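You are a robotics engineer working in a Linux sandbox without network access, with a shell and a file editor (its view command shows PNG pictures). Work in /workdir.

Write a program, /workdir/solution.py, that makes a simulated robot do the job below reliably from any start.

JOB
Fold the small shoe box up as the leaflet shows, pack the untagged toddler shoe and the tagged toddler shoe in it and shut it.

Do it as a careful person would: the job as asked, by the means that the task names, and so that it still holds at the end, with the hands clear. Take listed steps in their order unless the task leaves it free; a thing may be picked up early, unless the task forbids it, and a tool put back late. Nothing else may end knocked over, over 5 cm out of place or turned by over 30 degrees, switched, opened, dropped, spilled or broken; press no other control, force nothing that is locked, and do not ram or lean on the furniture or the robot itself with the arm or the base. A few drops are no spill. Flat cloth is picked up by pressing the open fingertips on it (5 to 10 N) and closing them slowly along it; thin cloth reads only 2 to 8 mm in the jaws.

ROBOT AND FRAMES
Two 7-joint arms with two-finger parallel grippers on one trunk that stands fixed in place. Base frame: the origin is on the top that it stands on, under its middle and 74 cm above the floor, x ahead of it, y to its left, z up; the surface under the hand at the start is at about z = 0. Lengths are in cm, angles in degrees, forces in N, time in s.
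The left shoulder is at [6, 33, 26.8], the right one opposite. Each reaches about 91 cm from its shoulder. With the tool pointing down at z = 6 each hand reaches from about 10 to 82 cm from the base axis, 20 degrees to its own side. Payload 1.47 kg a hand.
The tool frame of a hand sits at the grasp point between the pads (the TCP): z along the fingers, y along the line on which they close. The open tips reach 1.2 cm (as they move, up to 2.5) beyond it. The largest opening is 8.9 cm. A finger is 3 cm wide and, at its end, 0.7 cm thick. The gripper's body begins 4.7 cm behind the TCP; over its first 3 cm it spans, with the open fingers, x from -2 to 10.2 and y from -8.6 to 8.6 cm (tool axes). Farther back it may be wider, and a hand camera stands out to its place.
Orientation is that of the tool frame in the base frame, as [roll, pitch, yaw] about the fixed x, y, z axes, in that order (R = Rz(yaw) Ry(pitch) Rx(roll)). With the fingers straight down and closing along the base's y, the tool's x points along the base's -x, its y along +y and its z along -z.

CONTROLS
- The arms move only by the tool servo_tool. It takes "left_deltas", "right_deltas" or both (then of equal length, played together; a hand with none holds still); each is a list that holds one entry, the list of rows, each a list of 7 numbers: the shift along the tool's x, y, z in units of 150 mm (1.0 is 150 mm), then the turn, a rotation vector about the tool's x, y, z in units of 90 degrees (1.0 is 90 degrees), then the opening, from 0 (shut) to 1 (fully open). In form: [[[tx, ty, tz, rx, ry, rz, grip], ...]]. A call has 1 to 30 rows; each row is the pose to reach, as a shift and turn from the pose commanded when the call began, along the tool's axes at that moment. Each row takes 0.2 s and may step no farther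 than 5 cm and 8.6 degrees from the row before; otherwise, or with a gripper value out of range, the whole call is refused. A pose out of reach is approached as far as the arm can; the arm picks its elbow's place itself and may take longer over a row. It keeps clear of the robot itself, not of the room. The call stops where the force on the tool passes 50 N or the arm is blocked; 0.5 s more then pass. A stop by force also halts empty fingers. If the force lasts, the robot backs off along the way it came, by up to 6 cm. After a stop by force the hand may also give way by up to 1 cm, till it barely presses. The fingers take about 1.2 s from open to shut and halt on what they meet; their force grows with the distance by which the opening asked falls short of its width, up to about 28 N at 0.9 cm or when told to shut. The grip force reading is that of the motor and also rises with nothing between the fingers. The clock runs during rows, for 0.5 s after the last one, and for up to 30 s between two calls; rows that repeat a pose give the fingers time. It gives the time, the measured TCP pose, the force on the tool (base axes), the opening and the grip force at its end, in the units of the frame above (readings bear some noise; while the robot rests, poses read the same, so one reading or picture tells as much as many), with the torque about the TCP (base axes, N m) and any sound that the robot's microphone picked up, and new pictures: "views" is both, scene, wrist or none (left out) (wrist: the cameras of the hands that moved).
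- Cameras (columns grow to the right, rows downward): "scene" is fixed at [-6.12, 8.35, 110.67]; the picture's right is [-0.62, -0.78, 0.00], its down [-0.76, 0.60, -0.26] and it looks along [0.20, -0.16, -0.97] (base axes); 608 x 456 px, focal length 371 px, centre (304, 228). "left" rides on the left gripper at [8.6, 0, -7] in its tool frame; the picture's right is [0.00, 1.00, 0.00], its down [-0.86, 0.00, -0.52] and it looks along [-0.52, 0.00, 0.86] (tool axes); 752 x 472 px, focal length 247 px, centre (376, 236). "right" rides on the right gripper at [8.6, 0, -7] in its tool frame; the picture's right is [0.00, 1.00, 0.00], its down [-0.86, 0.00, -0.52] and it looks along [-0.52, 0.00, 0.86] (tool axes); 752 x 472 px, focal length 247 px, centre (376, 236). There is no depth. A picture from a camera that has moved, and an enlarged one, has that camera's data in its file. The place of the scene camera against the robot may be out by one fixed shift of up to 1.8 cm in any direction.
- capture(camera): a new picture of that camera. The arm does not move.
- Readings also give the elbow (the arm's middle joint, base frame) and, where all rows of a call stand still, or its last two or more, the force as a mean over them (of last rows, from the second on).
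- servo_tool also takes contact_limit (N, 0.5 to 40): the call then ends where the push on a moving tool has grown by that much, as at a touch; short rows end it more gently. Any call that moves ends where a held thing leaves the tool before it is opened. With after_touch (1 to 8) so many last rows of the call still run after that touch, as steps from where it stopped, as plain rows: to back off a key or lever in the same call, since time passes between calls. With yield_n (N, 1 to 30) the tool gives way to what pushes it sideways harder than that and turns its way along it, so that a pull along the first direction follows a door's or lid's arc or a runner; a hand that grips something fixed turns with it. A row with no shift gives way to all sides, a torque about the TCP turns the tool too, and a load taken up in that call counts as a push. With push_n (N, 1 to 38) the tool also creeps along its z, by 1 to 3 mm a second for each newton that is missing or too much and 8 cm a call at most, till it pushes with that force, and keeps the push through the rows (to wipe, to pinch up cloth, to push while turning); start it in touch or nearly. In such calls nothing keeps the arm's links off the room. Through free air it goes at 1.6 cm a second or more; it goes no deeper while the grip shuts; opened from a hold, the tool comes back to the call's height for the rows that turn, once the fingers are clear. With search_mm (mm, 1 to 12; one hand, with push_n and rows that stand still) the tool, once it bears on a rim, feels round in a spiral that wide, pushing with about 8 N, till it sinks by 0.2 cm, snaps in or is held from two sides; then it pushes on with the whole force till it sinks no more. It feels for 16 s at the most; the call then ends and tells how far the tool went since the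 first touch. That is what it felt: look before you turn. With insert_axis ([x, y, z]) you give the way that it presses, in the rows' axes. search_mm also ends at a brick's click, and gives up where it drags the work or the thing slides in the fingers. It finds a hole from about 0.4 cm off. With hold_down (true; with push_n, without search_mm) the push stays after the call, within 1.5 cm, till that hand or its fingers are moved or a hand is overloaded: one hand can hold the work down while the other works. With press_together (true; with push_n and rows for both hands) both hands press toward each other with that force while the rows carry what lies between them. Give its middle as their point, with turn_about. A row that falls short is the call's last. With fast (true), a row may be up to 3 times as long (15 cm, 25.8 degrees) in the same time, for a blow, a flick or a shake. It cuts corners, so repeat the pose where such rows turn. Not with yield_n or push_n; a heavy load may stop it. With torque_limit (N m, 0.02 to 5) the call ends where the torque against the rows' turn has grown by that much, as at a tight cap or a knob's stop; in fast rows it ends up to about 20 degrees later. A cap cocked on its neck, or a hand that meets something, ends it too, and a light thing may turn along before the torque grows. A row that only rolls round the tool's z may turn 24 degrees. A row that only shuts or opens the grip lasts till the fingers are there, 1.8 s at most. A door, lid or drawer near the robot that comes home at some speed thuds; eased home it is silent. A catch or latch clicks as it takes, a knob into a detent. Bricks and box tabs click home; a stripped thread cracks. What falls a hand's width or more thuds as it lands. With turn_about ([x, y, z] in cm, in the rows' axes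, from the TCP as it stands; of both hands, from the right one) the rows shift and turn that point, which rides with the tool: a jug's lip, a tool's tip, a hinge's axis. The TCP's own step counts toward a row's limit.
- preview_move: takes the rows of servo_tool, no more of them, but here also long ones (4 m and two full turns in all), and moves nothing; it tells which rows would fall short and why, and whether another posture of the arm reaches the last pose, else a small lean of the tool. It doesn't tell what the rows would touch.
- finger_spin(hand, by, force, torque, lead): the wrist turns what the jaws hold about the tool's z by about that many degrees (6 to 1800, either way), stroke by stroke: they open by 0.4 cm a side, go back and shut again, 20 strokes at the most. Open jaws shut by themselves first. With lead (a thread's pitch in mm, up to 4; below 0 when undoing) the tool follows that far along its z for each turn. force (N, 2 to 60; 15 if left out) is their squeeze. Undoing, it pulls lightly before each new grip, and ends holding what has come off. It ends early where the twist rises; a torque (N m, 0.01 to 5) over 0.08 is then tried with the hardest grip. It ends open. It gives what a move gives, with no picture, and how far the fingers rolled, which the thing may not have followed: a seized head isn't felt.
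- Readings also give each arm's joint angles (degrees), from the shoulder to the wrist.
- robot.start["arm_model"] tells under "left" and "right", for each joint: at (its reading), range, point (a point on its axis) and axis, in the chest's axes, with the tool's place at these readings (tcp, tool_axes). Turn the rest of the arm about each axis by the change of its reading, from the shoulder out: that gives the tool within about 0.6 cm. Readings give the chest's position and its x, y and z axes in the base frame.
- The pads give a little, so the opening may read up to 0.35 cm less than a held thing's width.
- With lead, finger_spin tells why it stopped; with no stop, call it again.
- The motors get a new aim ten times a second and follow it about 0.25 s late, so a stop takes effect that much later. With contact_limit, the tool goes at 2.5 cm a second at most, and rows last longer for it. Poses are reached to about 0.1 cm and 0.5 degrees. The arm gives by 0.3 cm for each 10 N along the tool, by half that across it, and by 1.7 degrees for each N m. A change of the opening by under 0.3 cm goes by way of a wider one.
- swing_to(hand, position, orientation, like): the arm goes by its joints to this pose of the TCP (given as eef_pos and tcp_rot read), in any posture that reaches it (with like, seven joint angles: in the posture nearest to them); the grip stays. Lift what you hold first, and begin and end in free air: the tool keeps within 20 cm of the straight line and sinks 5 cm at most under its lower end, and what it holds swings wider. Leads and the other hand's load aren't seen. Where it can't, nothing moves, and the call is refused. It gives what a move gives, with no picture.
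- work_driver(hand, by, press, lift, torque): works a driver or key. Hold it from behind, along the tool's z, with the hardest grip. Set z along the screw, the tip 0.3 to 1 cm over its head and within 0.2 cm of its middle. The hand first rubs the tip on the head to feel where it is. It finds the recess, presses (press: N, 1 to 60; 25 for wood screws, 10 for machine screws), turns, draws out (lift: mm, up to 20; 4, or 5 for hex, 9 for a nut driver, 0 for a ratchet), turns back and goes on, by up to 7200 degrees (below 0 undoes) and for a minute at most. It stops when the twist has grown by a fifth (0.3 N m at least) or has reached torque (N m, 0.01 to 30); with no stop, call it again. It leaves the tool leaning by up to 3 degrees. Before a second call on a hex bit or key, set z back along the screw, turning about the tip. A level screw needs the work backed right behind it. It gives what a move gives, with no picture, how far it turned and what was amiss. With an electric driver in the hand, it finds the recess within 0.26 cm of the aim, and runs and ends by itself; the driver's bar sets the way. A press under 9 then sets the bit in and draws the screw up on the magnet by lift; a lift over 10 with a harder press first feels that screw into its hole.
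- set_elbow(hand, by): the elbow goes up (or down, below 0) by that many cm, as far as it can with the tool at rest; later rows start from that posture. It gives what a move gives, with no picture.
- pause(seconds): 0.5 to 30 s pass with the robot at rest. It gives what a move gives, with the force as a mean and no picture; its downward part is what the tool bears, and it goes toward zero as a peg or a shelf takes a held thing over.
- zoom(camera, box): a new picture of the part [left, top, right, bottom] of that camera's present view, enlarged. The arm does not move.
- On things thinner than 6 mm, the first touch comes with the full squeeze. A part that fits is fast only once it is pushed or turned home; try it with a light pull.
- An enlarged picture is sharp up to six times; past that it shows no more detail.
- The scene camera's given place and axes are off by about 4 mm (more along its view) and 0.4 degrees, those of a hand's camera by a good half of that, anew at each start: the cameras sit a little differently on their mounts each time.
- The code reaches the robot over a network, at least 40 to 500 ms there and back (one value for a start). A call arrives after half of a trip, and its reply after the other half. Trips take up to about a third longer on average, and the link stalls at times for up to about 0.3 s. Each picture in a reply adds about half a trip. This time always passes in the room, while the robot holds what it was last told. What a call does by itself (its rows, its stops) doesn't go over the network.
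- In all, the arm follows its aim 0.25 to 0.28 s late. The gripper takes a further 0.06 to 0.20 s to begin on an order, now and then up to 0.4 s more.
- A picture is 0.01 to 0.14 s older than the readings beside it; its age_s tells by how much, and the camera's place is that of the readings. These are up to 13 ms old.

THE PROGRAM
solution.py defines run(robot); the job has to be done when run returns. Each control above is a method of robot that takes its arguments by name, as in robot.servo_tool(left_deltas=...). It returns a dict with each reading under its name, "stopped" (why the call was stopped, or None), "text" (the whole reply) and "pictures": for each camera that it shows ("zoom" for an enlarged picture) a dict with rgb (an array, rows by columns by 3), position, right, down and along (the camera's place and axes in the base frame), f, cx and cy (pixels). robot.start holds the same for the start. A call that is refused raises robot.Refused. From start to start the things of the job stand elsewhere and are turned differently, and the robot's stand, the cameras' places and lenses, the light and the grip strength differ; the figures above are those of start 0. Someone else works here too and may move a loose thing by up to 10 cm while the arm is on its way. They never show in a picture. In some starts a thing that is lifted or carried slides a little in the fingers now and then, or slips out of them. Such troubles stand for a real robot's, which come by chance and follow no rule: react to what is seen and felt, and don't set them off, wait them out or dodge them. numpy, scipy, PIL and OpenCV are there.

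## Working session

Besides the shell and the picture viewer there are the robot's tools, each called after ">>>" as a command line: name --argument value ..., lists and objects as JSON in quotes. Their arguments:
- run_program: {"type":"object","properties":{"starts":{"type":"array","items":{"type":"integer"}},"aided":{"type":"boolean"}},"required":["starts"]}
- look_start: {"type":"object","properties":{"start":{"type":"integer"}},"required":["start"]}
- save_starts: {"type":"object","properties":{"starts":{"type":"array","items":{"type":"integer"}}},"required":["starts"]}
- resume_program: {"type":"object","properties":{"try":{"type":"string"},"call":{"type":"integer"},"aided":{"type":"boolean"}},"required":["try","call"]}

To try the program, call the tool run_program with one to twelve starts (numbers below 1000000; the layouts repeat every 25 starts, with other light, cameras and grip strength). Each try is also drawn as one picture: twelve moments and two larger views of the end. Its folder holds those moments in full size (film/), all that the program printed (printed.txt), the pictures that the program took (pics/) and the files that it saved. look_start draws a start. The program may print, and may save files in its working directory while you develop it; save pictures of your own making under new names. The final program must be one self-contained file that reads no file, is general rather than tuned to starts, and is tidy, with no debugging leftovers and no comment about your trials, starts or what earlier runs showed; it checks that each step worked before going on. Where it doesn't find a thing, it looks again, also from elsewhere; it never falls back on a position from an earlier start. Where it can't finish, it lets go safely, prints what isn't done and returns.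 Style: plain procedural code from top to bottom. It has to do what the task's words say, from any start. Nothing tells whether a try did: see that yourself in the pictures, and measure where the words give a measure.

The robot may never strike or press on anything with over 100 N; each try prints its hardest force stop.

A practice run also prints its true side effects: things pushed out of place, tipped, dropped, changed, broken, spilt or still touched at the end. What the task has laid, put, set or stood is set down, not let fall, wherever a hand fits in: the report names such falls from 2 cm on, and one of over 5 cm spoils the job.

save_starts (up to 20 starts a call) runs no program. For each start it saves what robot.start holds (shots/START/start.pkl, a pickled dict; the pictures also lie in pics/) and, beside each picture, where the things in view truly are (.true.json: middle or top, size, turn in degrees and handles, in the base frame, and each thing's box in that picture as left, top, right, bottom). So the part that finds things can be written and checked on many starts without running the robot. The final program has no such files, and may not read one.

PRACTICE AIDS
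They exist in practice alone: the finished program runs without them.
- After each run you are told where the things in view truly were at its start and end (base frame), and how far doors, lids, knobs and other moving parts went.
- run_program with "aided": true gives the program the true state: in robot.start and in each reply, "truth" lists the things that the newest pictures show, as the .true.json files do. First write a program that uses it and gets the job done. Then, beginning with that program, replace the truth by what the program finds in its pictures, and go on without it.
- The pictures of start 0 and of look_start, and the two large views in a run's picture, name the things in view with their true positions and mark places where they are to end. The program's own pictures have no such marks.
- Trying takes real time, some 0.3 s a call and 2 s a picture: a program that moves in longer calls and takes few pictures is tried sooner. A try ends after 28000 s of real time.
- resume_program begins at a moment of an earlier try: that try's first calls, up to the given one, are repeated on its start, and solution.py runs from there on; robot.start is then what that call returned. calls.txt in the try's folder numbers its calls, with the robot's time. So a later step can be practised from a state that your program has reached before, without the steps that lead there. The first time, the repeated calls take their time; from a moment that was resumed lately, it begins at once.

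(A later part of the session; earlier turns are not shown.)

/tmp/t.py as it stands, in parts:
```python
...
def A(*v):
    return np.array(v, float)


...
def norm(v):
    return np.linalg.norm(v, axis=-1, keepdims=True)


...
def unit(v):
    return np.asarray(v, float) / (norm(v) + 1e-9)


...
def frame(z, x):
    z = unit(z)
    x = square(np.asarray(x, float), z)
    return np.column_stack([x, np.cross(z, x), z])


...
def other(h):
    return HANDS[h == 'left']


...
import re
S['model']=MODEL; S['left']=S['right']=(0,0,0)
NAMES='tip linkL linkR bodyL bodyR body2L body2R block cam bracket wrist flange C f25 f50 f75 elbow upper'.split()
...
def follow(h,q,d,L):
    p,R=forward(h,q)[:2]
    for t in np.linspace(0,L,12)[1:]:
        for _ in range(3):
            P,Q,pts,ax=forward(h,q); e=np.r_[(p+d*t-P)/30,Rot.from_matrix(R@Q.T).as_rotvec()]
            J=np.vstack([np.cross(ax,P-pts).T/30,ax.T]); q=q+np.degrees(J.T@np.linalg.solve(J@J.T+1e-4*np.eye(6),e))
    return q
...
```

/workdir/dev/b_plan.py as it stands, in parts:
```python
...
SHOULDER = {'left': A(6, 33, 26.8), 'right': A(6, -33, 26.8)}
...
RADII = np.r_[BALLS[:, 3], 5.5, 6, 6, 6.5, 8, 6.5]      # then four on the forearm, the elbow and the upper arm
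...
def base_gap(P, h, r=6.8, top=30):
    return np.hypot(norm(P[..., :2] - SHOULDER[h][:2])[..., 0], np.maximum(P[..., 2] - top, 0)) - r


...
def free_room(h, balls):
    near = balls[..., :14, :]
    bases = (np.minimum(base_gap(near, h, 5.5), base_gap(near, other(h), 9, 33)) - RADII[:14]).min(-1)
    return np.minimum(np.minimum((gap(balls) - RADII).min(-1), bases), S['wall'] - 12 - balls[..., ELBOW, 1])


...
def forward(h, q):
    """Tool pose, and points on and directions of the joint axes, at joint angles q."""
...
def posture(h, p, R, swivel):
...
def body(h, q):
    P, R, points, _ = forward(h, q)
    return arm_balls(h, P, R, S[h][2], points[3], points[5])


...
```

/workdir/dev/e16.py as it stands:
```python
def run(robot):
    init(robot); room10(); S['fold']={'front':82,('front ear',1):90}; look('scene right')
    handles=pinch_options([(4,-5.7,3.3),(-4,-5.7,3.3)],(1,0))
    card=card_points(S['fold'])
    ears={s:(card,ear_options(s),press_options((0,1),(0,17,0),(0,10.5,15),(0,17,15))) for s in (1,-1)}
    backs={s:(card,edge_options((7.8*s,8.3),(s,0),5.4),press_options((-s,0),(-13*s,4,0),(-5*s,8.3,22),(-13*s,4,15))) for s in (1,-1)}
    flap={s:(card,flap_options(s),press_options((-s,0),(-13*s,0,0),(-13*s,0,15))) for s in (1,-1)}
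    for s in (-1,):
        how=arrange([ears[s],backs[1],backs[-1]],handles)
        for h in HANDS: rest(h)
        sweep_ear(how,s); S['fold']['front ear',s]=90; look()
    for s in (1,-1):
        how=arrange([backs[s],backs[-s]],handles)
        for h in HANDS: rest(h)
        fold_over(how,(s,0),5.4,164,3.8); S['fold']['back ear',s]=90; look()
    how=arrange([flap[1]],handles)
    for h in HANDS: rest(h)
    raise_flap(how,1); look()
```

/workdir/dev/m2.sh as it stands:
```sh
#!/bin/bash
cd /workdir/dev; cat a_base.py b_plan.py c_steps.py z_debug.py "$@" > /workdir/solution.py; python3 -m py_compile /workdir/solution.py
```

>>> resume_program --try "026_start10" --call 112 --aided true

```text
start 10: the program crashed; ended at 213 s after 18 calls; force stops 0; side effects: baby box lid is still touched; picture: runs/030_start10/film.png
truly, at the start (base frame, cm): small shoe box middle [17.3, 7.3, 0.1], turned -100.0 degrees; untagged toddler shoe middle [35.4, 30.7, 2.6], turned 63.0 degrees; small shoe box inside top [17.7, 7.3, 0.2], turned -100.0 degrees; tagged toddler shoe middle [19.4, -31.1, 2.6], turned 52.0 degrees; small shoe box tuck flap middle [43.0, 2.8, 0.1], turned to -0.0 degrees (shut 90.0, open 0.0); small shoe box right lid wing middle [33.1, -5.3, 0.1], turned to 0.0 degrees (shut 90.0, open 0.0); small shoe box lid middle [34.7, 4.3, 0.1], turned to -0.0 degrees (shut 90.0, open 0.0); box leaflet middle [48.7, -33.7, 13.3], turned -96.0 degrees; small shoe box right back ear middle [24.1, -4.4, 0.1], turned to 0.0 degrees (shut 90.0, open 0.0); small shoe box left lid wing middle [36.5, 13.7, 0.1], turned to 0.0 degrees (shut 90.0, open 0.0); packed blue carton middle [54.7, 41.5, 11.0], turned -92.0 degrees; small shoe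 box back wall middle [26.1, 5.8, 0.1], turned to -0.0 degrees (shut 90.0, open 0.0); small shoe box left back ear middle [27.7, 16.0, 0.1], turned to 0.0 degrees (shut 90.0, open 0.0); packed blue carton middle [54.5, 42.0, 3.7], turned -87.0 degrees; small shoe box left inner wall middle [20.5, 25.2, 0.1], turned to 0.0 degrees (shut 90.0, open 0.0); small shoe box right outer wall middle [15.3, -3.8, 0.1], turned to -0.0 degrees (shut 90.0, open 0.0)
truly, at the end (base frame, cm): small shoe box middle [26.2, 4.8, 0.1], turned -92.0 degrees; small shoe box inside top [26.6, 4.8, 0.2], turned -92.0 degrees; tagged toddler shoe middle [19.4, -31.1, 2.6], turned 52.0 degrees; small shoe box lid middle [43.8, 4.2, 0.1], turned to 0.0 degrees (shut 90.0, open 0.0); small shoe box back wall middle [35.1, 4.5, 0.1], turned to -0.0 degrees (shut 90.0, open 0.0); small shoe box tuck flap middle [52.3, 3.9, 0.1], turned to 0.1 degrees (shut 90.0, open 0.0); small shoe box right lid wing middle [43.6, -5.5, 0.1], turned to 0.5 degrees (shut 90.0, open 0.0); small shoe box left lid wing middle [44.3, 13.9, 0.1], turned to 0.9 degrees (shut 90.0, open 0.0); small shoe box left front ear middle [19.4, 15.3, 2.9], turned to -10.6 degrees (shut 90.0, open 0.0); small shoe box right back ear middle [34.5, -5.9, 0.1], turned to 0.3 degrees (shut 90.0, open 0.0); small shoe box left back ear middle [35.2, 14.9, 0.1], turned to 0.4 degrees (shut 90.0, open 0.0); small shoe box front wall middle [19.5, 5.0, 3.1], turned to 72.6 degrees (shut 90.0, open 0.0); small shoe box left outer wall middle [26.5, 16.1, 0.1], turned to -0.0 degrees (shut 90.0, open 0.0); small shoe box left wall top middle [26.6, 19.5, 0.1], turned to 0.0 degrees (shut 90.0, open 0.0); small shoe box left inner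 wall middle [26.8, 22.9, 0.1], turned to 0.0 degrees (shut 90.0, open 0.0); small shoe box right outer wall middle [25.8, -6.5, 0.1], turned to -0.0 degrees (shut 90.0, open 0.0)
truly, parts that move: small shoe box tuck flap turns from 90 (shut) to 0 (open) degrees: -0 at the start, -0 to 0.1 on the way, 0.1 at the end; small shoe box right lid wing turns from 90 (shut) to 0 (open) degrees: 0 at the start, 0 to 0.5 on the way, 0.5 at the end; small shoe box lid turns from 90 (shut) to 0 (open) degrees: -0 at the start, -0 to -0 on the way, 0 at the end; small shoe box right back ear turns from 90 (shut) to 0 (open) degrees: 0 at the start, 0 to 0.3 on the way, 0.3 at the end; small shoe box left lid wing turns from 90 (shut) to 0 (open) degrees: 0 at the start, 0 to 0.9 on the way, 0.9 at the end; small shoe box back wall turns from 90 (shut) to 0 (open) degrees: -0 at the start, -0.1 to -0 on the way, -0 at the end; small shoe box left back ear turns from 90 (shut) to 0 (open) degrees: 0 at the start, 0 to 0.4 on the way, 0.4 at the end; small shoe box left inner wall turns from 90 (shut) to 0 (open) degrees: 0 at the start, 0 to 0 on the way, 0 at the end
 2 look box[26.1, 4.8, 0.1] -92.0 t0 fw=73 rfe=87
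margin [2.25] ('right', 0) ('left', -30)
refused right [ 56.4 -27.3   6.5 131.9   5.9  72.4  66.3] [ 80.57  13.57   0.03 116.92  -0.01  49.53  82.4 ] it found no way there; nothing moved
  ! 17 right  [15.09 15.92 14.79] [ 0.4  0.2 -0.2] ched as far as the arm can: row 15 (row 15: the arm would meet the other arm; short by 2.1 cm and 1.0 degrees)
Traceback (most recent call last):
  File "solution.py", line 709, in run
    sweep_ear(how,s); S['fold']['front ear',s]=90; look()
    ~~~~~~~~~^^^^^^^
  File "solution.py", line 556, in sweep_ear
    h, R = approach(how['work'])
           ~~~~~~~~^^^^^^^^^^^^^
  File "solution.py", line 494, in approach
    transfer(h, world(keys[0]), swivel)
    ~~~~~~~~^^^^^^^^^^^^^^^^^^^^^^^^^^^
  File "solution.py", line 409, in transfer
    raise Stuck('the %s arm met something' % h)
<run_path>.Stuck: the right arm met something
```

```bash
cd /workdir/dev; cat >> t3.py <<'E'
print()
def bulge(h,q,side,up,r):
    P,R,pts,ax=forward(h,q); u=unit(pts[2]-pts[1]); return pts[1]+side*ax[1]+up*u
rows=[]
for i,o in enumerate(D):
    m=re.search(r'row 1: (.*?); short by ([\d.]+)',o['text'])
    if not m or 'other arm' not in m[1]: continue
    h=o['h']; d=A(*o['d']); L=np.linalg.norm(d)-float(m[2]); q=follow(h,A(*o['q']),unit(d),L); rows.append((h,q,A(*o['qo'])))
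rows.append(('right',posture('right',A(15.09,15.92,14.79),frame(-Z,X),0),A(-18.7,36.5,57.0,125.5,-47.2,43.1,68.8)))
for h,q,qo in rows:
    b=body(h,q); ob=body(other(h),qo); dd=(norm(b[:,None]-ob)[...,0]-RADII[:,None]-RADII)
    if dd.min()>.8:
        P,R,pts,ax=forward(other(h),qo); u=unit(pts[2]-pts[1]); F=A(ax[1],np.cross(ax[1],u),u)
        k=(norm(b-pts[1])[:,0]-RADII).argmin(); a,c=np.unravel_index(dd.argmin(),dd.shape)
        print(h,'%.1f %s-%s'%(dd.min(),NAMES[a],NAMES[c]),NAMES[k],F@(b[k]-pts[1]),'surf %.1f'%(norm(b[k]-pts[1])[0]-RADII[k]),[ '%.1f'%(norm(b-bulge(other(h),qo,sd,up,0))[:,0]-RADII).min() for sd,up in ((-7,0),(-7,8),(7,0),(7,8))])
E
cat a_base.py b_plan.py c_steps.py z_debug.py t3.py > /tmp/t.py; python3 /tmp/t.py | tail -24
```

```text
Traceback (most recent call last):
  File "/tmp/t.py", line 717, in <module>
    pole=np.hypot(b[:,0],b[:,1])-5.5-RADII; bg=(base_gap(b)-RADII)[:14]
                                                ~~~~~~~~^^^
TypeError: base_gap() missing 1 required positional argument: 'h'
```

```bash
cd /workdir/dev; sed -i 's/bg=(base_gap(b)-RADII)/bg=(base_gap(b,other(h))-RADII)/' t3.py; cat a_base.py b_plan.py c_steps.py z_debug.py t3.py > /tmp/t.py; python3 /tmp/t.py | sed -n '/^$/,$p'
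```

```text
Traceback (most recent call last):
  File "/tmp/t.py", line 728, in <module>
    rows.append(('right',posture('right',A(15.09,15.92,14.79),frame(-Z,X),0),A(-18.7,36.5,57.0,125.5,-47.2,43.1,68.8)))
                         ~~~~~~~^^^^^^^^^^^^^^^^^^^^^^^^^^^^^^^^^^^^^^^^^^^^
  File "/tmp/t.py", line 347, in posture
    balls = reach(h, p, R, 0, swivel)[2]
            ~~~~~^^^^^^^^^^^^^^^^^^^^
  File "/tmp/t.py", line 290, in reach
    return np.minimum(np.minimum(D - 14.5, 63 - D)[..., 0], free_room(h, balls)), roll, balls
                                                            ~~~~~~~~~^^^^^^^^^^
  File "/tmp/t.py", line 265, in free_room
    return np.minimum(np.minimum((gap(balls) - RADII).min(-1), bases), S['wall'] - 12 - balls[..., ELBOW, 1])
                                  ~~~^^^^^^^
  File "/tmp/t.py", line 242, in gap
    return S[name][i[..., 0], i[..., 1], i[..., 2]]
           ~^^^^^^
KeyError: 'room'
```

```bash
cd /workdir/dev; sed -i "s/^S\['model'\]=MODEL;/room10(); S['model']=MODEL;/" t3.py; cat a_base.py b_plan.py c_steps.py z_debug.py t3.py > /tmp/t.py; python3 /tmp/t.py | sed -n '/^$/,$p'
```

```text
right 6.9 flange-upper wrist [-11.3    8.33  -2.93] surf 10.1 ['5.6', '7.9', '16.1', '16.8']
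right 7.6 flange-upper body2L [-13.23   5.26  -6.48] surf 11.6 ['6.4', '8.2', '17.9', '18.7']
right 7.9 flange-upper wrist [ 7.29  7.73 -5.18] surf 7.6 ['11.9', '14.0', '5.1', '9.6']
right 4.3 flange-upper flange [8.45 8.48 2.94] surf 7.5 ['13.1', '13.5', '2.0', '5.2']
right 2.0 flange-upper flange [-5.1  10.45  5.16] surf 7.9 ['7.0', '6.2', '12.0', '11.4']
right 1.8 flange-upper wrist [-5.32 11.55 -0.24] surf 8.5 ['7.5', '6.3', '12.7', '11.8']
right 2.5 flange-f25 block [-8.4   7.45 -3.11] surf 9.4 ['5.9', '10.8', '15.1', '18.1']
right 3.3 flange-f25 wrist [-10.12   6.3   -6.53] surf 9.4 ['5.4', '9.9', '14.5', '17.9']
right 4.5 flange-f25 block [ -7.94   0.1  -10.  ] surf 10.5 ['5.8', '10.1', '15.7', '19.5']
right 1.2 flange-f25 cam [-7.31 -0.35 -7.5 ] surf 8.1 ['5.1', '11.9', '13.8', '18.7']
right 1.7 flange-f25 cam [-12.28  -0.57 -10.31] surf 13.6 ['7.4', '6.3', '19.5', '20.3']
left 4.3 flange-f25 body2L [16.27  1.42 -6.3 ] surf 13.5 ['20.1', '21.2', '6.8', '7.5']
left 5.0 flange-f25 body2L [16.66 -0.96 -5.86] surf 13.7 ['20.4', '21.8', '7.3', '8.3']
right 4.1 flange-f25 block [-5.18  3.91 -9.27] surf 9.0 ['6.0', '12.5', '13.5', '17.8']
right 5.5 C-upper wrist [-5.91 10.82 -3.75] surf 8.7 ['6.9', '6.7', '12.7', '13.6']
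right 7.0 flange-upper body2R [-17.86   2.56   2.51] surf 14.2 ['7.4', '8.0', '21.1', '21.6']
```

```bash
cd /workdir/dev; python3 - <<'E'
s=open('b_plan.py').read()
s=s.replace('''    bases = (np.minimum(base_gap(near, h, 5.5), base_gap(near, other(h), 9, 33)) - RADII[:14]).min(-1)
''','''    shoulder = norm(near - SHOULDER[other(h)] - 4 * Z)[..., 0] - 14.5
    bases = (np.min([base_gap(near, h, 5.5), base_gap(near, other(h)), shoulder], 0) - RADII[:14]).min(-1)
''')
open('b_plan.py','w').write(s)
E
./m2.sh e16.py
```

```text
(no output)
```

>>> resume_program --try "026_start10" --call 112 --aided true

```text
start 10: the program ran to its end; ended at 474 s after 163 calls; force stops 1, the hardest at 50 N; side effects: none; picture: runs/031_start10/film.png
truly, at the start (base frame, cm): small shoe box middle [17.3, 7.3, 0.1], turned -100.0 degrees; untagged toddler shoe middle [35.4, 30.7, 2.6], turned 63.0 degrees; small shoe box inside top [17.7, 7.3, 0.2], turned -100.0 degrees; tagged toddler shoe middle [19.4, -31.1, 2.6], turned 52.0 degrees; small shoe box tuck flap middle [43.0, 2.8, 0.1], turned to -0.0 degrees (shut 90.0, open 0.0); small shoe box right lid wing middle [33.1, -5.3, 0.1], turned to 0.0 degrees (shut 90.0, open 0.0); small shoe box lid middle [34.7, 4.3, 0.1], turned to -0.0 degrees (shut 90.0, open 0.0); box leaflet middle [48.7, -33.7, 13.3], turned -96.0 degrees; small shoe box right back ear middle [24.1, -4.4, 0.1], turned to 0.0 degrees (shut 90.0, open 0.0); small shoe box left lid wing middle [36.5, 13.7, 0.1], turned to 0.0 degrees (shut 90.0, open 0.0); packed blue carton middle [54.7, 41.5, 11.0], turned -92.0 degrees; small shoe box back wall middle [26.1, 5.8, 0.1], turned to -0.0 degrees (shut 90.0, open 0.0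); small shoe box left back ear middle [27.7, 16.0, 0.1], turned to 0.0 degrees (shut 90.0, open 0.0); packed blue carton middle [54.5, 42.0, 3.7], turned -87.0 degrees; small shoe box left inner wall middle [20.5, 25.2, 0.1], turned to 0.0 degrees (shut 90.0, open 0.0); small shoe box right outer wall middle [15.3, -3.8, 0.1], turned to -0.0 degrees (shut 90.0, open 0.0)
truly, at the end (base frame, cm): small shoe box middle [24.2, 3.4, 0.1], turned -93.0 degrees; untagged toddler shoe middle [35.4, 30.7, 2.6], turned 63.0 degrees; small shoe box inside top [24.6, 3.4, 0.2], turned -93.0 degrees; tagged toddler shoe middle [19.4, -31.1, 2.6], turned 52.0 degrees; small shoe box right inner wall middle [23.4, -10.6, 7.3], turned to 10.9 degrees (shut 90.0, open 0.0); small shoe box left front ear middle [19.4, 11.6, 4.0], turned to 87.7 degrees (shut 90.0, open 0.0); small shoe box left wall top middle [25.1, 18.1, 0.1], turned to 1.2 degrees (shut 90.0, open 0.0); small shoe box left outer wall middle [24.9, 14.7, 0.1], turned to -0.0 degrees (shut 90.0, open 0.0); small shoe box left inner wall middle [25.3, 21.5, 0.2], turned to -0.0 degrees (shut 90.0, open 0.0); small shoe box right wall top middle [23.4, -10.0, 4.0], turned to 35.0 degrees (shut 90.0, open 0.0); small shoe box left back ear middle [33.4, 10.7, 2.6], turned to 89.7 degrees (shut 90.0, open 0.0); small shoe box right front ear middle [18.5, -4.2, 4.0], turned to 87.3 degrees (shut 90.0, open 0.0); small shoe box right outer wall middle [23.6, -7.3, 2.0], turned to 35.0 degrees (shut 90.0, open 0.0); small shoe box front wall middle [16.8, 3.8, 2.7], turned to 56.4 degrees (shut 90.0, open 0.0); small shoe box right back ear middle [32.5, -4.9, 2.6], turned to 91.1 degrees (shut 90.0, open 0.0); small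 shoe box back wall middle [33.1, 2.8, 0.1], turned to -0.0 degrees (shut 90.0, open 0.0)
truly, parts that move: small shoe box tuck flap turns from 90 (shut) to 0 (open) degrees: -0 at the start, -0 to 0.1 on the way, 0.1 at the end; small shoe box right lid wing turns from 90 (shut) to 0 (open) degrees: 0 at the start, 0 to 0.7 on the way, 0.7 at the end; small shoe box lid turns from 90 (shut) to 0 (open) degrees: -0 at the start, -0 to 0.2 on the way, 0 at the end; small shoe box right back ear turns from 90 (shut) to 0 (open) degrees: 0 at the start, 0 to 168.9 on the way, 91.1 at the end; small shoe box left lid wing turns from 90 (shut) to 0 (open) degrees: 0 at the start, 0 to 1.1 on the way, 1 at the end; small shoe box back wall turns from 90 (shut) to 0 (open) degrees: -0 at the start, -0.7 to 0.1 on the way, -0 at the end; small shoe box left back ear turns from 90 (shut) to 0 (open) degrees: 0 at the start, 0 to 166.7 on the way, 89.7 at the end; small shoe box left inner wall turns from 90 (shut) to 0 (open) degrees: 0 at the start, 0 to 0 on the way, -0 at the end
 2 look box[26.1, 4.8, 0.1] -92.0 t0 fw=73 rfe=87
drag [ 26.1   4.8 -91.8] [ 24.   2. -80.] 1035 1.9023988511537384 3.0 4.4899986054872345
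  ! 9 left stopped in row 3 (left hand): the force on the tool passed its limit at 50 N (the readings [20.41  0.92  8.54] [ 0.7 -0.2 -0.2] 
 16 look box[29.8, 3.5, 0.1] -81.0 t0 fw=56 lfe=-5 rfe=87
margin [2.] ('right', 0) ('left', -30)
 30 top p[-4.12 -3.34 1.68] F[ 0.1 0.3 -0. ] w0.01
[-3.54  4.93 18.03]
 36 look box[29.8, 3.5, 0.1] -81.0 t0 fw=62 lfe=88
drag [ 29.8    3.5  -80.83] [ 24.   4. -90.] 1097 2.790699672698975 2.0 5.0
 52 look box[24.0, 3.7, 0.1] -92.0 t0 fw=56 lfe=88 rfe=87
margin [3.] ('right', 0) ('left', 0)
catch 5.115213151343519 8.728197270152776 [-2.5   4.35 17.39]
 73 top p[5.69 8.41 0.94] F[-0.1 -0.  0.2] w0.01
 79 look box[24.0, 3.6, 0.1] -92.0 t0 lfe=88 rbe=91 rfe=87
margin [3.] ('left', 0) ('right', 0)
catch 5.529844065603418 14.94766098405126 [-5.22 -6.39 22.66]
104 top p[-5.58 8.25 1.01] F[-0. -0.  0.2] w0.00
110 look box[24.2, 3.4, 0.1] -93.0 t0 lbe=90 lfe=88 rbe=91 rfe=87
drag [ 24.2    3.4  -93.37] [ 30.   4. -90.] 672 3.0 2.0 2.5
126 look box[24.2, 3.4, 0.1] -93.0 t0 fw=56 lbe=90 lfe=88 rbe=91 rfe=87
margin [-1.16] ('right', -30) ('left', 0)
catch 6.21911603647158 7.286740547073708 [-2.47  4.29 20.  ]
146 lifted p[21.99 -1.12 2. ] F[ 9.4 -0.8 3.7] w0.01 box[24.3, 3.4, 0.1] -93.0 t0 fw=56 lbe=90 lfe=88 rbe=91 rfe=87 riw=17 rwt=12
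149 flap p[15.02 -1.04 8.28] F[0.5 0.2 0.3] w0.01 box[24.3, 3.4, 0.2] -93.0 t1 fw=56 lbe=90 lfe=88 rbe=91 rfe=87 riw=24 row=26 rwt=45
152 flap p[ 8.05 -1.06 8.49] F[-0.2 0.4 0.7] w0.01 box[24.3, 3.4, 0.1] -93.0 t0 fw=56 lbe=90 lfe=88 rbe=91 rfe=87 riw=22 row=65 rwt=64
155 flap p[ 6.28 -0.96 7.47] F[-1.9 -0.8 5.5] w0.01 box[24.3, 3.4, 0.1] -93.0 t0 fw=56 lbe=90 lfe=88 rbe=91 rfe=99 riw=25 row=76 rwt=69
163 look box[24.2, 3.4, 0.1] -93.0 t0 fw=56 lbe=90 lfe=88 rbe=91 rfe=87 riw=11 row=35 rwt=35
```

```bash
cd /workdir; python3 - <<'E'
import json
for l in map(json.loads,open('/workdir/runs/025_start10/log.jsonl')):
    r=l['r']
    if l['n'] in (22,23,24): print(l['n'],[ (k,r[k]) for k in r if k not in('text','truth') and 'chest' not in k and 'joint' not in k],'\n')
E
ls runs/025_start10/film runs/031_start10/film
```

```text
22 [('stopped', None), ('t', 105.2), ('left_eef_pos', [39.3, 9.27, 2.87]), ('left_tcp_rot', [179.7, 14.2, -6.7]), ('left_wrist_force', [-0.1, 2.7, 22.0]), ('left_still pressing with', 22), ('left_wrist_torque', [0.06, -0.18, 0.02]), ('left_width', 0.02), ('left_gripper_force', 21.9), ('left_elbow', [17.69, 25.63, 53.41]), ('right_eef_pos', [11.54, 12.76, 4.3]), ('right_tcp_rot', [179.9, 0.2, -6.4]), ('right_wrist_force', [-2.8, -0.5, 0.3]), ('right_wrist_torque', [-0.01, 0.05, -0.03]), ('right_width', 0.0), ('right_gripper_force', 22.3), ('right_elbow', [21.52, -21.92, 49.53])] 

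23 [('stopped', None), ('t', 110.1), ('left_eef_pos', [39.32, 9.26, 2.87]), ('left_tcp_rot', [179.7, 14.1, -6.7]), ('left_wrist_force', [0.1, 1.2, 21.5]), ('left_mean force', [0.09, 1.93, 21.55]), ('left_still pressing with', 22), ('left_wrist_torque', [0.03, -0.18, 0.02]), ('left_width', 0.02), ('left_gripper_force', 21.9), ('left_elbow', [17.69, 25.63, 53.41]), ('right_eef_pos', [20.67, 11.8, 4.25]), ('right_tcp_rot', [179.9, -0.3, -6.4]), ('right_wrist_force', [-6.6, -7.4, 20.4]), ('right_mean force', [-8.32, -8.05, 22.73]), ('right_wrist_torque', [-0.2, -0.11, -0.09]), ('right_width', 0.0), ('right_gripper_force', 21.8), ('right_elbow', [23.29, -23.95, 49.28])] 

24 [('stopped', None), ('t', 112.9), ('left_eef_pos', [39.32, 9.26, 2.87]), ('left_tcp_rot', [179.7, 14.1, -6.7]), ('left_wrist_force', [0.2, 2.2, 21.2]), ('left_still pressing with', 22), ('left_wrist_torque', [0.04, -0.18, 0.02]), ('left_width', 0.02), ('left_gripper_force', 22.0), ('left_elbow', [17.69, 25.63, 53.41]), ('right_eef_pos', [14.81, 12.39, 11.42]), ('right_tcp_rot', [179.9, 0.1, -6.5]), ('right_wrist_force', [0.0, 0.1, -0.1]), ('right_wrist_torque', [-0.03, -0.02, 0.02]), ('right_width', 0.0), ('right_gripper_force', 22.4), ('right_elbow', [19.71, -25.9, 52.32])] 

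runs/025_start10/film:
00_64s.png
01_71s.png
02_77s.png
03_89s.png
04_99s.png
05_110s.png
06_113s.png
07_124s.png
08_139s.png
09_143s.png
10_144s.png
11_146s.png

runs/031_start10/film:
00_183s.png
01_201s.png
02_229s.png
03_253s.png
04_282s.png
05_303s.png
06_353s.png
07_390s.png
08_420s.png
09_460s.png
10_469s.png
11_474s.png
```

View /workdir/runs/031_start10/film.png

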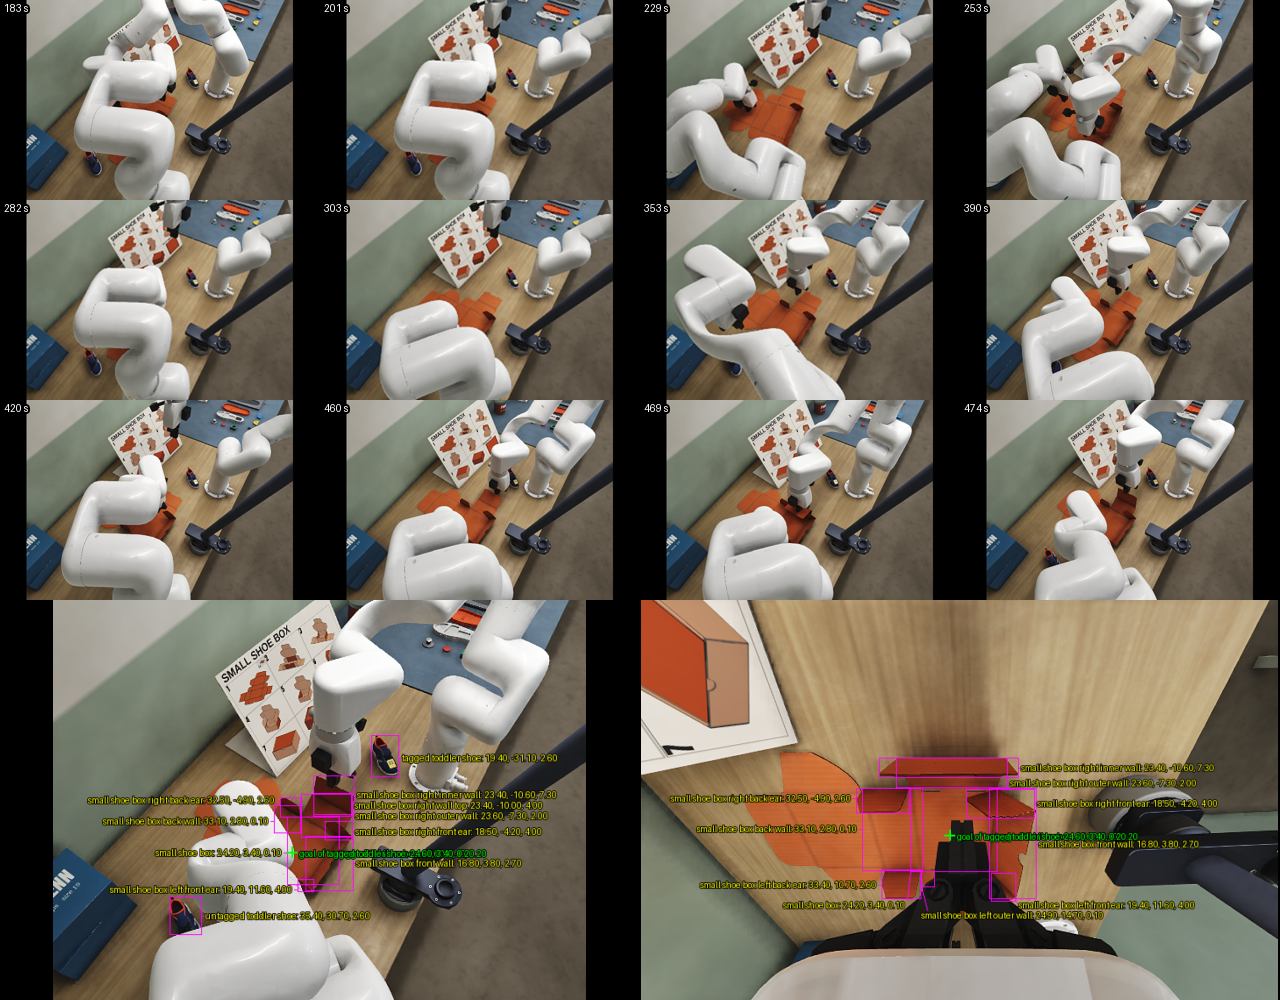

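```bash
cd /workdir && ls -la . dev | head -100
```

```text
.:
total 3104
drwxr-xr-x  8 agent agent    4096 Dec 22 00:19 .
drwxr-xr-x 22 root  root     4096 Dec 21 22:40 ..
drwxr-xr-x  2 agent agent    4096 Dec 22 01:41 __pycache__
drwxr-xr-x  2 agent agent    4096 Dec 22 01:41 dev
-rwxr-xr-x  1 agent agent     116 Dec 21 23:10 last.sh
-rw-r--r--  1 agent agent     558 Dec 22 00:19 lg.py
-rw-r--r--  1 agent agent 1421338 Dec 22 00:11 m.png
-rw-r--r--  1 agent agent 1666589 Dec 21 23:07 ortho0.png
drwxr-xr-x  2 agent agent    4096 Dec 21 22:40 pics
drwxr-xr-x 32 agent agent    4096 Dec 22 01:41 runs
-rwxr-xr-x  1 agent agent     134 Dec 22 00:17 sh.sh
drwxr-xr-x 15 agent agent    4096 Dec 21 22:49 shots
-rw-r--r--  1 agent agent   30444 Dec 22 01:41 solution.py
drwxr-xr-x  3 agent agent    4096 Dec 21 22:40 start0

dev:
total 188
drwxr-xr-x 2 agent agent  4096 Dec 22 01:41 .
drwxr-xr-x 8 agent agent  4096 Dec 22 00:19 ..
-rw-r--r-- 1 agent agent  3310 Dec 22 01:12 a_base.py
-rw-r--r-- 1 agent agent 12552 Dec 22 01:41 b_plan.py
-rw-r--r-- 1 agent agent  9134 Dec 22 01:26 c_steps.py
-rw-r--r-- 1 agent agent  1422 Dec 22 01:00 diag.py
-rw-r--r-- 1 agent agent   883 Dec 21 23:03 e1.py
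-rw-r--r-- 1 agent agent   609 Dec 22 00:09 e10.py
-rw-r--r-- 1 agent agent  1147 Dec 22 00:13 e11.py
-rw-r--r-- 1 agent agent  1023 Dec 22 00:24 e12.py
-rw-r--r-- 1 agent agent   435 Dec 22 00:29 e13.py
-rw-r--r-- 1 agent agent   902 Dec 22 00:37 e14.py
-rw-r--r-- 1 agent agent   495 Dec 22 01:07 e15.py
-rw-r--r-- 1 agent agent   981 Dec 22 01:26 e16.py
-rw-r--r-- 1 agent agent  1337 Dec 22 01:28 e17.py
-rw-r--r-- 1 agent agent  1396 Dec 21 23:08 e2.py
-rw-r--r-- 1 agent agent  1372 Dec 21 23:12 e3.py
-rw-r--r-- 1 agent agent  1117 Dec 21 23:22 e4.py
-rw-r--r-- 1 agent agent  1398 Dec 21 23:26 e5.py
-rw-r--r-- 1 agent agent  1530 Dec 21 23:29 e6.py
-rw-r--r-- 1 agent agent  1254 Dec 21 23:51 e7.py
-rw-r--r-- 1 agent agent   939 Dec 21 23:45 e8.py
-rw-r--r-- 1 agent agent  1216 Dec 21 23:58 e9.py
-rw-r--r-- 1 agent agent  5663 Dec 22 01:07 exe.py
-rw-r--r-- 1 agent agent   558 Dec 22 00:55 lay.py
-rw-r--r-- 1 agent agent 11510 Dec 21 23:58 lib.py
-rw-r--r-- 1 agent agent 11166 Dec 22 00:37 lib2.py
-rwxr-xr-x 1 agent agent   147 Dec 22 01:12 m2.sh
-rwxr-xr-x 1 agent agent   113 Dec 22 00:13 mk.sh
-rw-r--r-- 1 agent agent  9027 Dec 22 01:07 plan.py
-rw-r--r-- 1 agent agent  1031 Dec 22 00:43 t1.py
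-rw-r--r-- 1 agent agent   130 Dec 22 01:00 t2.py
-rw-r--r-- 1 agent agent  2324 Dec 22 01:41 t3.py
-rw-r--r-- 1 agent agent  4467 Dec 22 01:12 z_debug.py
```

```bash
cd /workdir/dev && cat a_base.py && cat m2.sh
```

```text
import cv2
import numpy as np
from scipy.spatial.transform import Rotation as Rot

S = {}                      # everything the program knows at the moment
HANDS = ('left', 'right')
TIP = 2.43                  # shut fingertips beyond the TCP
OPEN = 8.88


class Stuck(Exception):
    """The job cannot be carried on."""


# ---------------------------------------------------------------- geometry

def A(*v):
    return np.array(v, float)


X, Y, Z = np.eye(3)


def cos(a):
    return np.cos(np.radians(a))


def sin(a):
    return np.sin(np.radians(a))


def norm(v):
    return np.linalg.norm(v, axis=-1, keepdims=True)


def dot(a, b):
    return (a * b).sum(-1, keepdims=True)


def unit(v):
    return np.asarray(v, float) / (norm(v) + 1e-9)


def square(v, z):
    return unit(v - dot(v, z) * z)


def wrap(a):
    return (a + 180) % 360 - 180


def rot(axis, deg):
    return Rot.from_rotvec(np.radians(deg)[..., None] * unit(axis)).as_matrix()


def frame(z, x):
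    z = unit(z)
    x = square(np.asarray(x, float), z)
    return np.column_stack([x, np.cross(z, x), z])


def turn(Ra, Rb):
    return Rot.from_matrix(Ra.T @ Rb).as_rotvec()


def tip(g):
    """How far the fingertips reach beyond the TCP at the opening g."""
    return -3.2 + np.sqrt(5.7 ** 2 - (g * OPEN / 2 - .85) ** 2)


# ---------------------------------------------------------------- robot calls

def other(h):
    return HANDS[h == 'left']


def measured(h):
    r = S['reply']
    return A(*r[h + '_eef_pos']), Rot.from_euler('xyz', r[h + '_tcp_rot'], degrees=True).as_matrix()


def joints(h):
    return A(*S['reply'][h + '_joint angles'])


def force(h):
    return A(*S['reply'].get(h + '_mean force', S['reply'][h + '_wrist_force']))


def width(h):
    return S['reply'][h + '_width']


def call(name, **kw):
    r = getattr(S['robot'], name)(**kw)
    if 'left_eef_pos' in r:
        S['reply'] = r
    return r


def go(h, *path, v=4., w=8., hold=0, sync=False, **kw):
    """Lead a hand through poses (position, axes, opening; None keeps a value), v cm and w degrees
    a row. True if it arrived."""
    rows, a = [], S[h]
    for goal in path:
        b = [old if new is None else new for old, new in zip(a, (*goal, None, None))]
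        d = turn(a[1], b[1])
        n = int(max(np.linalg.norm(b[0] - a[0]) / v, np.degrees(np.linalg.norm(d)) / w)) + 1
        rows += [(a[0] + (b[0] - a[0]) * t, a[1] @ Rot.from_rotvec(d * t).as_matrix(), a[2] + (b[2] - a[2]) * t)
                 for t in np.arange(1, n + 1) / n]
        a = b
    rows += rows[-1:] * hold
    for i in range(0, len(rows), 30):
        p0, R0, _ = S[h]
        deltas = [[*(R0.T @ (p - p0) / 15).tolist(), *(turn(R0, R) / (np.pi / 2)).tolist(), float(np.clip(g, 0, 1))]
                  for p, R, g in rows[i:i + 30]]
        r = call('servo_tool', views='none', **{h + '_deltas': [deltas]}, **kw)
        S[h] = aim = rows[i:i + 30][-1]
        p, R = measured(h)
        short = bool(r['stopped']) or 'as far as the arm can' in r['text']
        if short or 'push_n' in kw or (sync and i + 30 >= len(rows)):
            S[h] = p, R, aim[2]
        if short:
            return False
    return True


def grip(h, g, hold=2):
    go(h, (None, None, g), hold=hold)


def lift(h, dz):
    return go(h, (S[h][0] + dz * Z,), hold=1, sync=True)
#!/bin/bash
cd /workdir/dev; cat a_base.py b_plan.py c_steps.py z_debug.py "$@" > /workdir/solution.py; python3 -m py_compile /workdir/solution.py
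```

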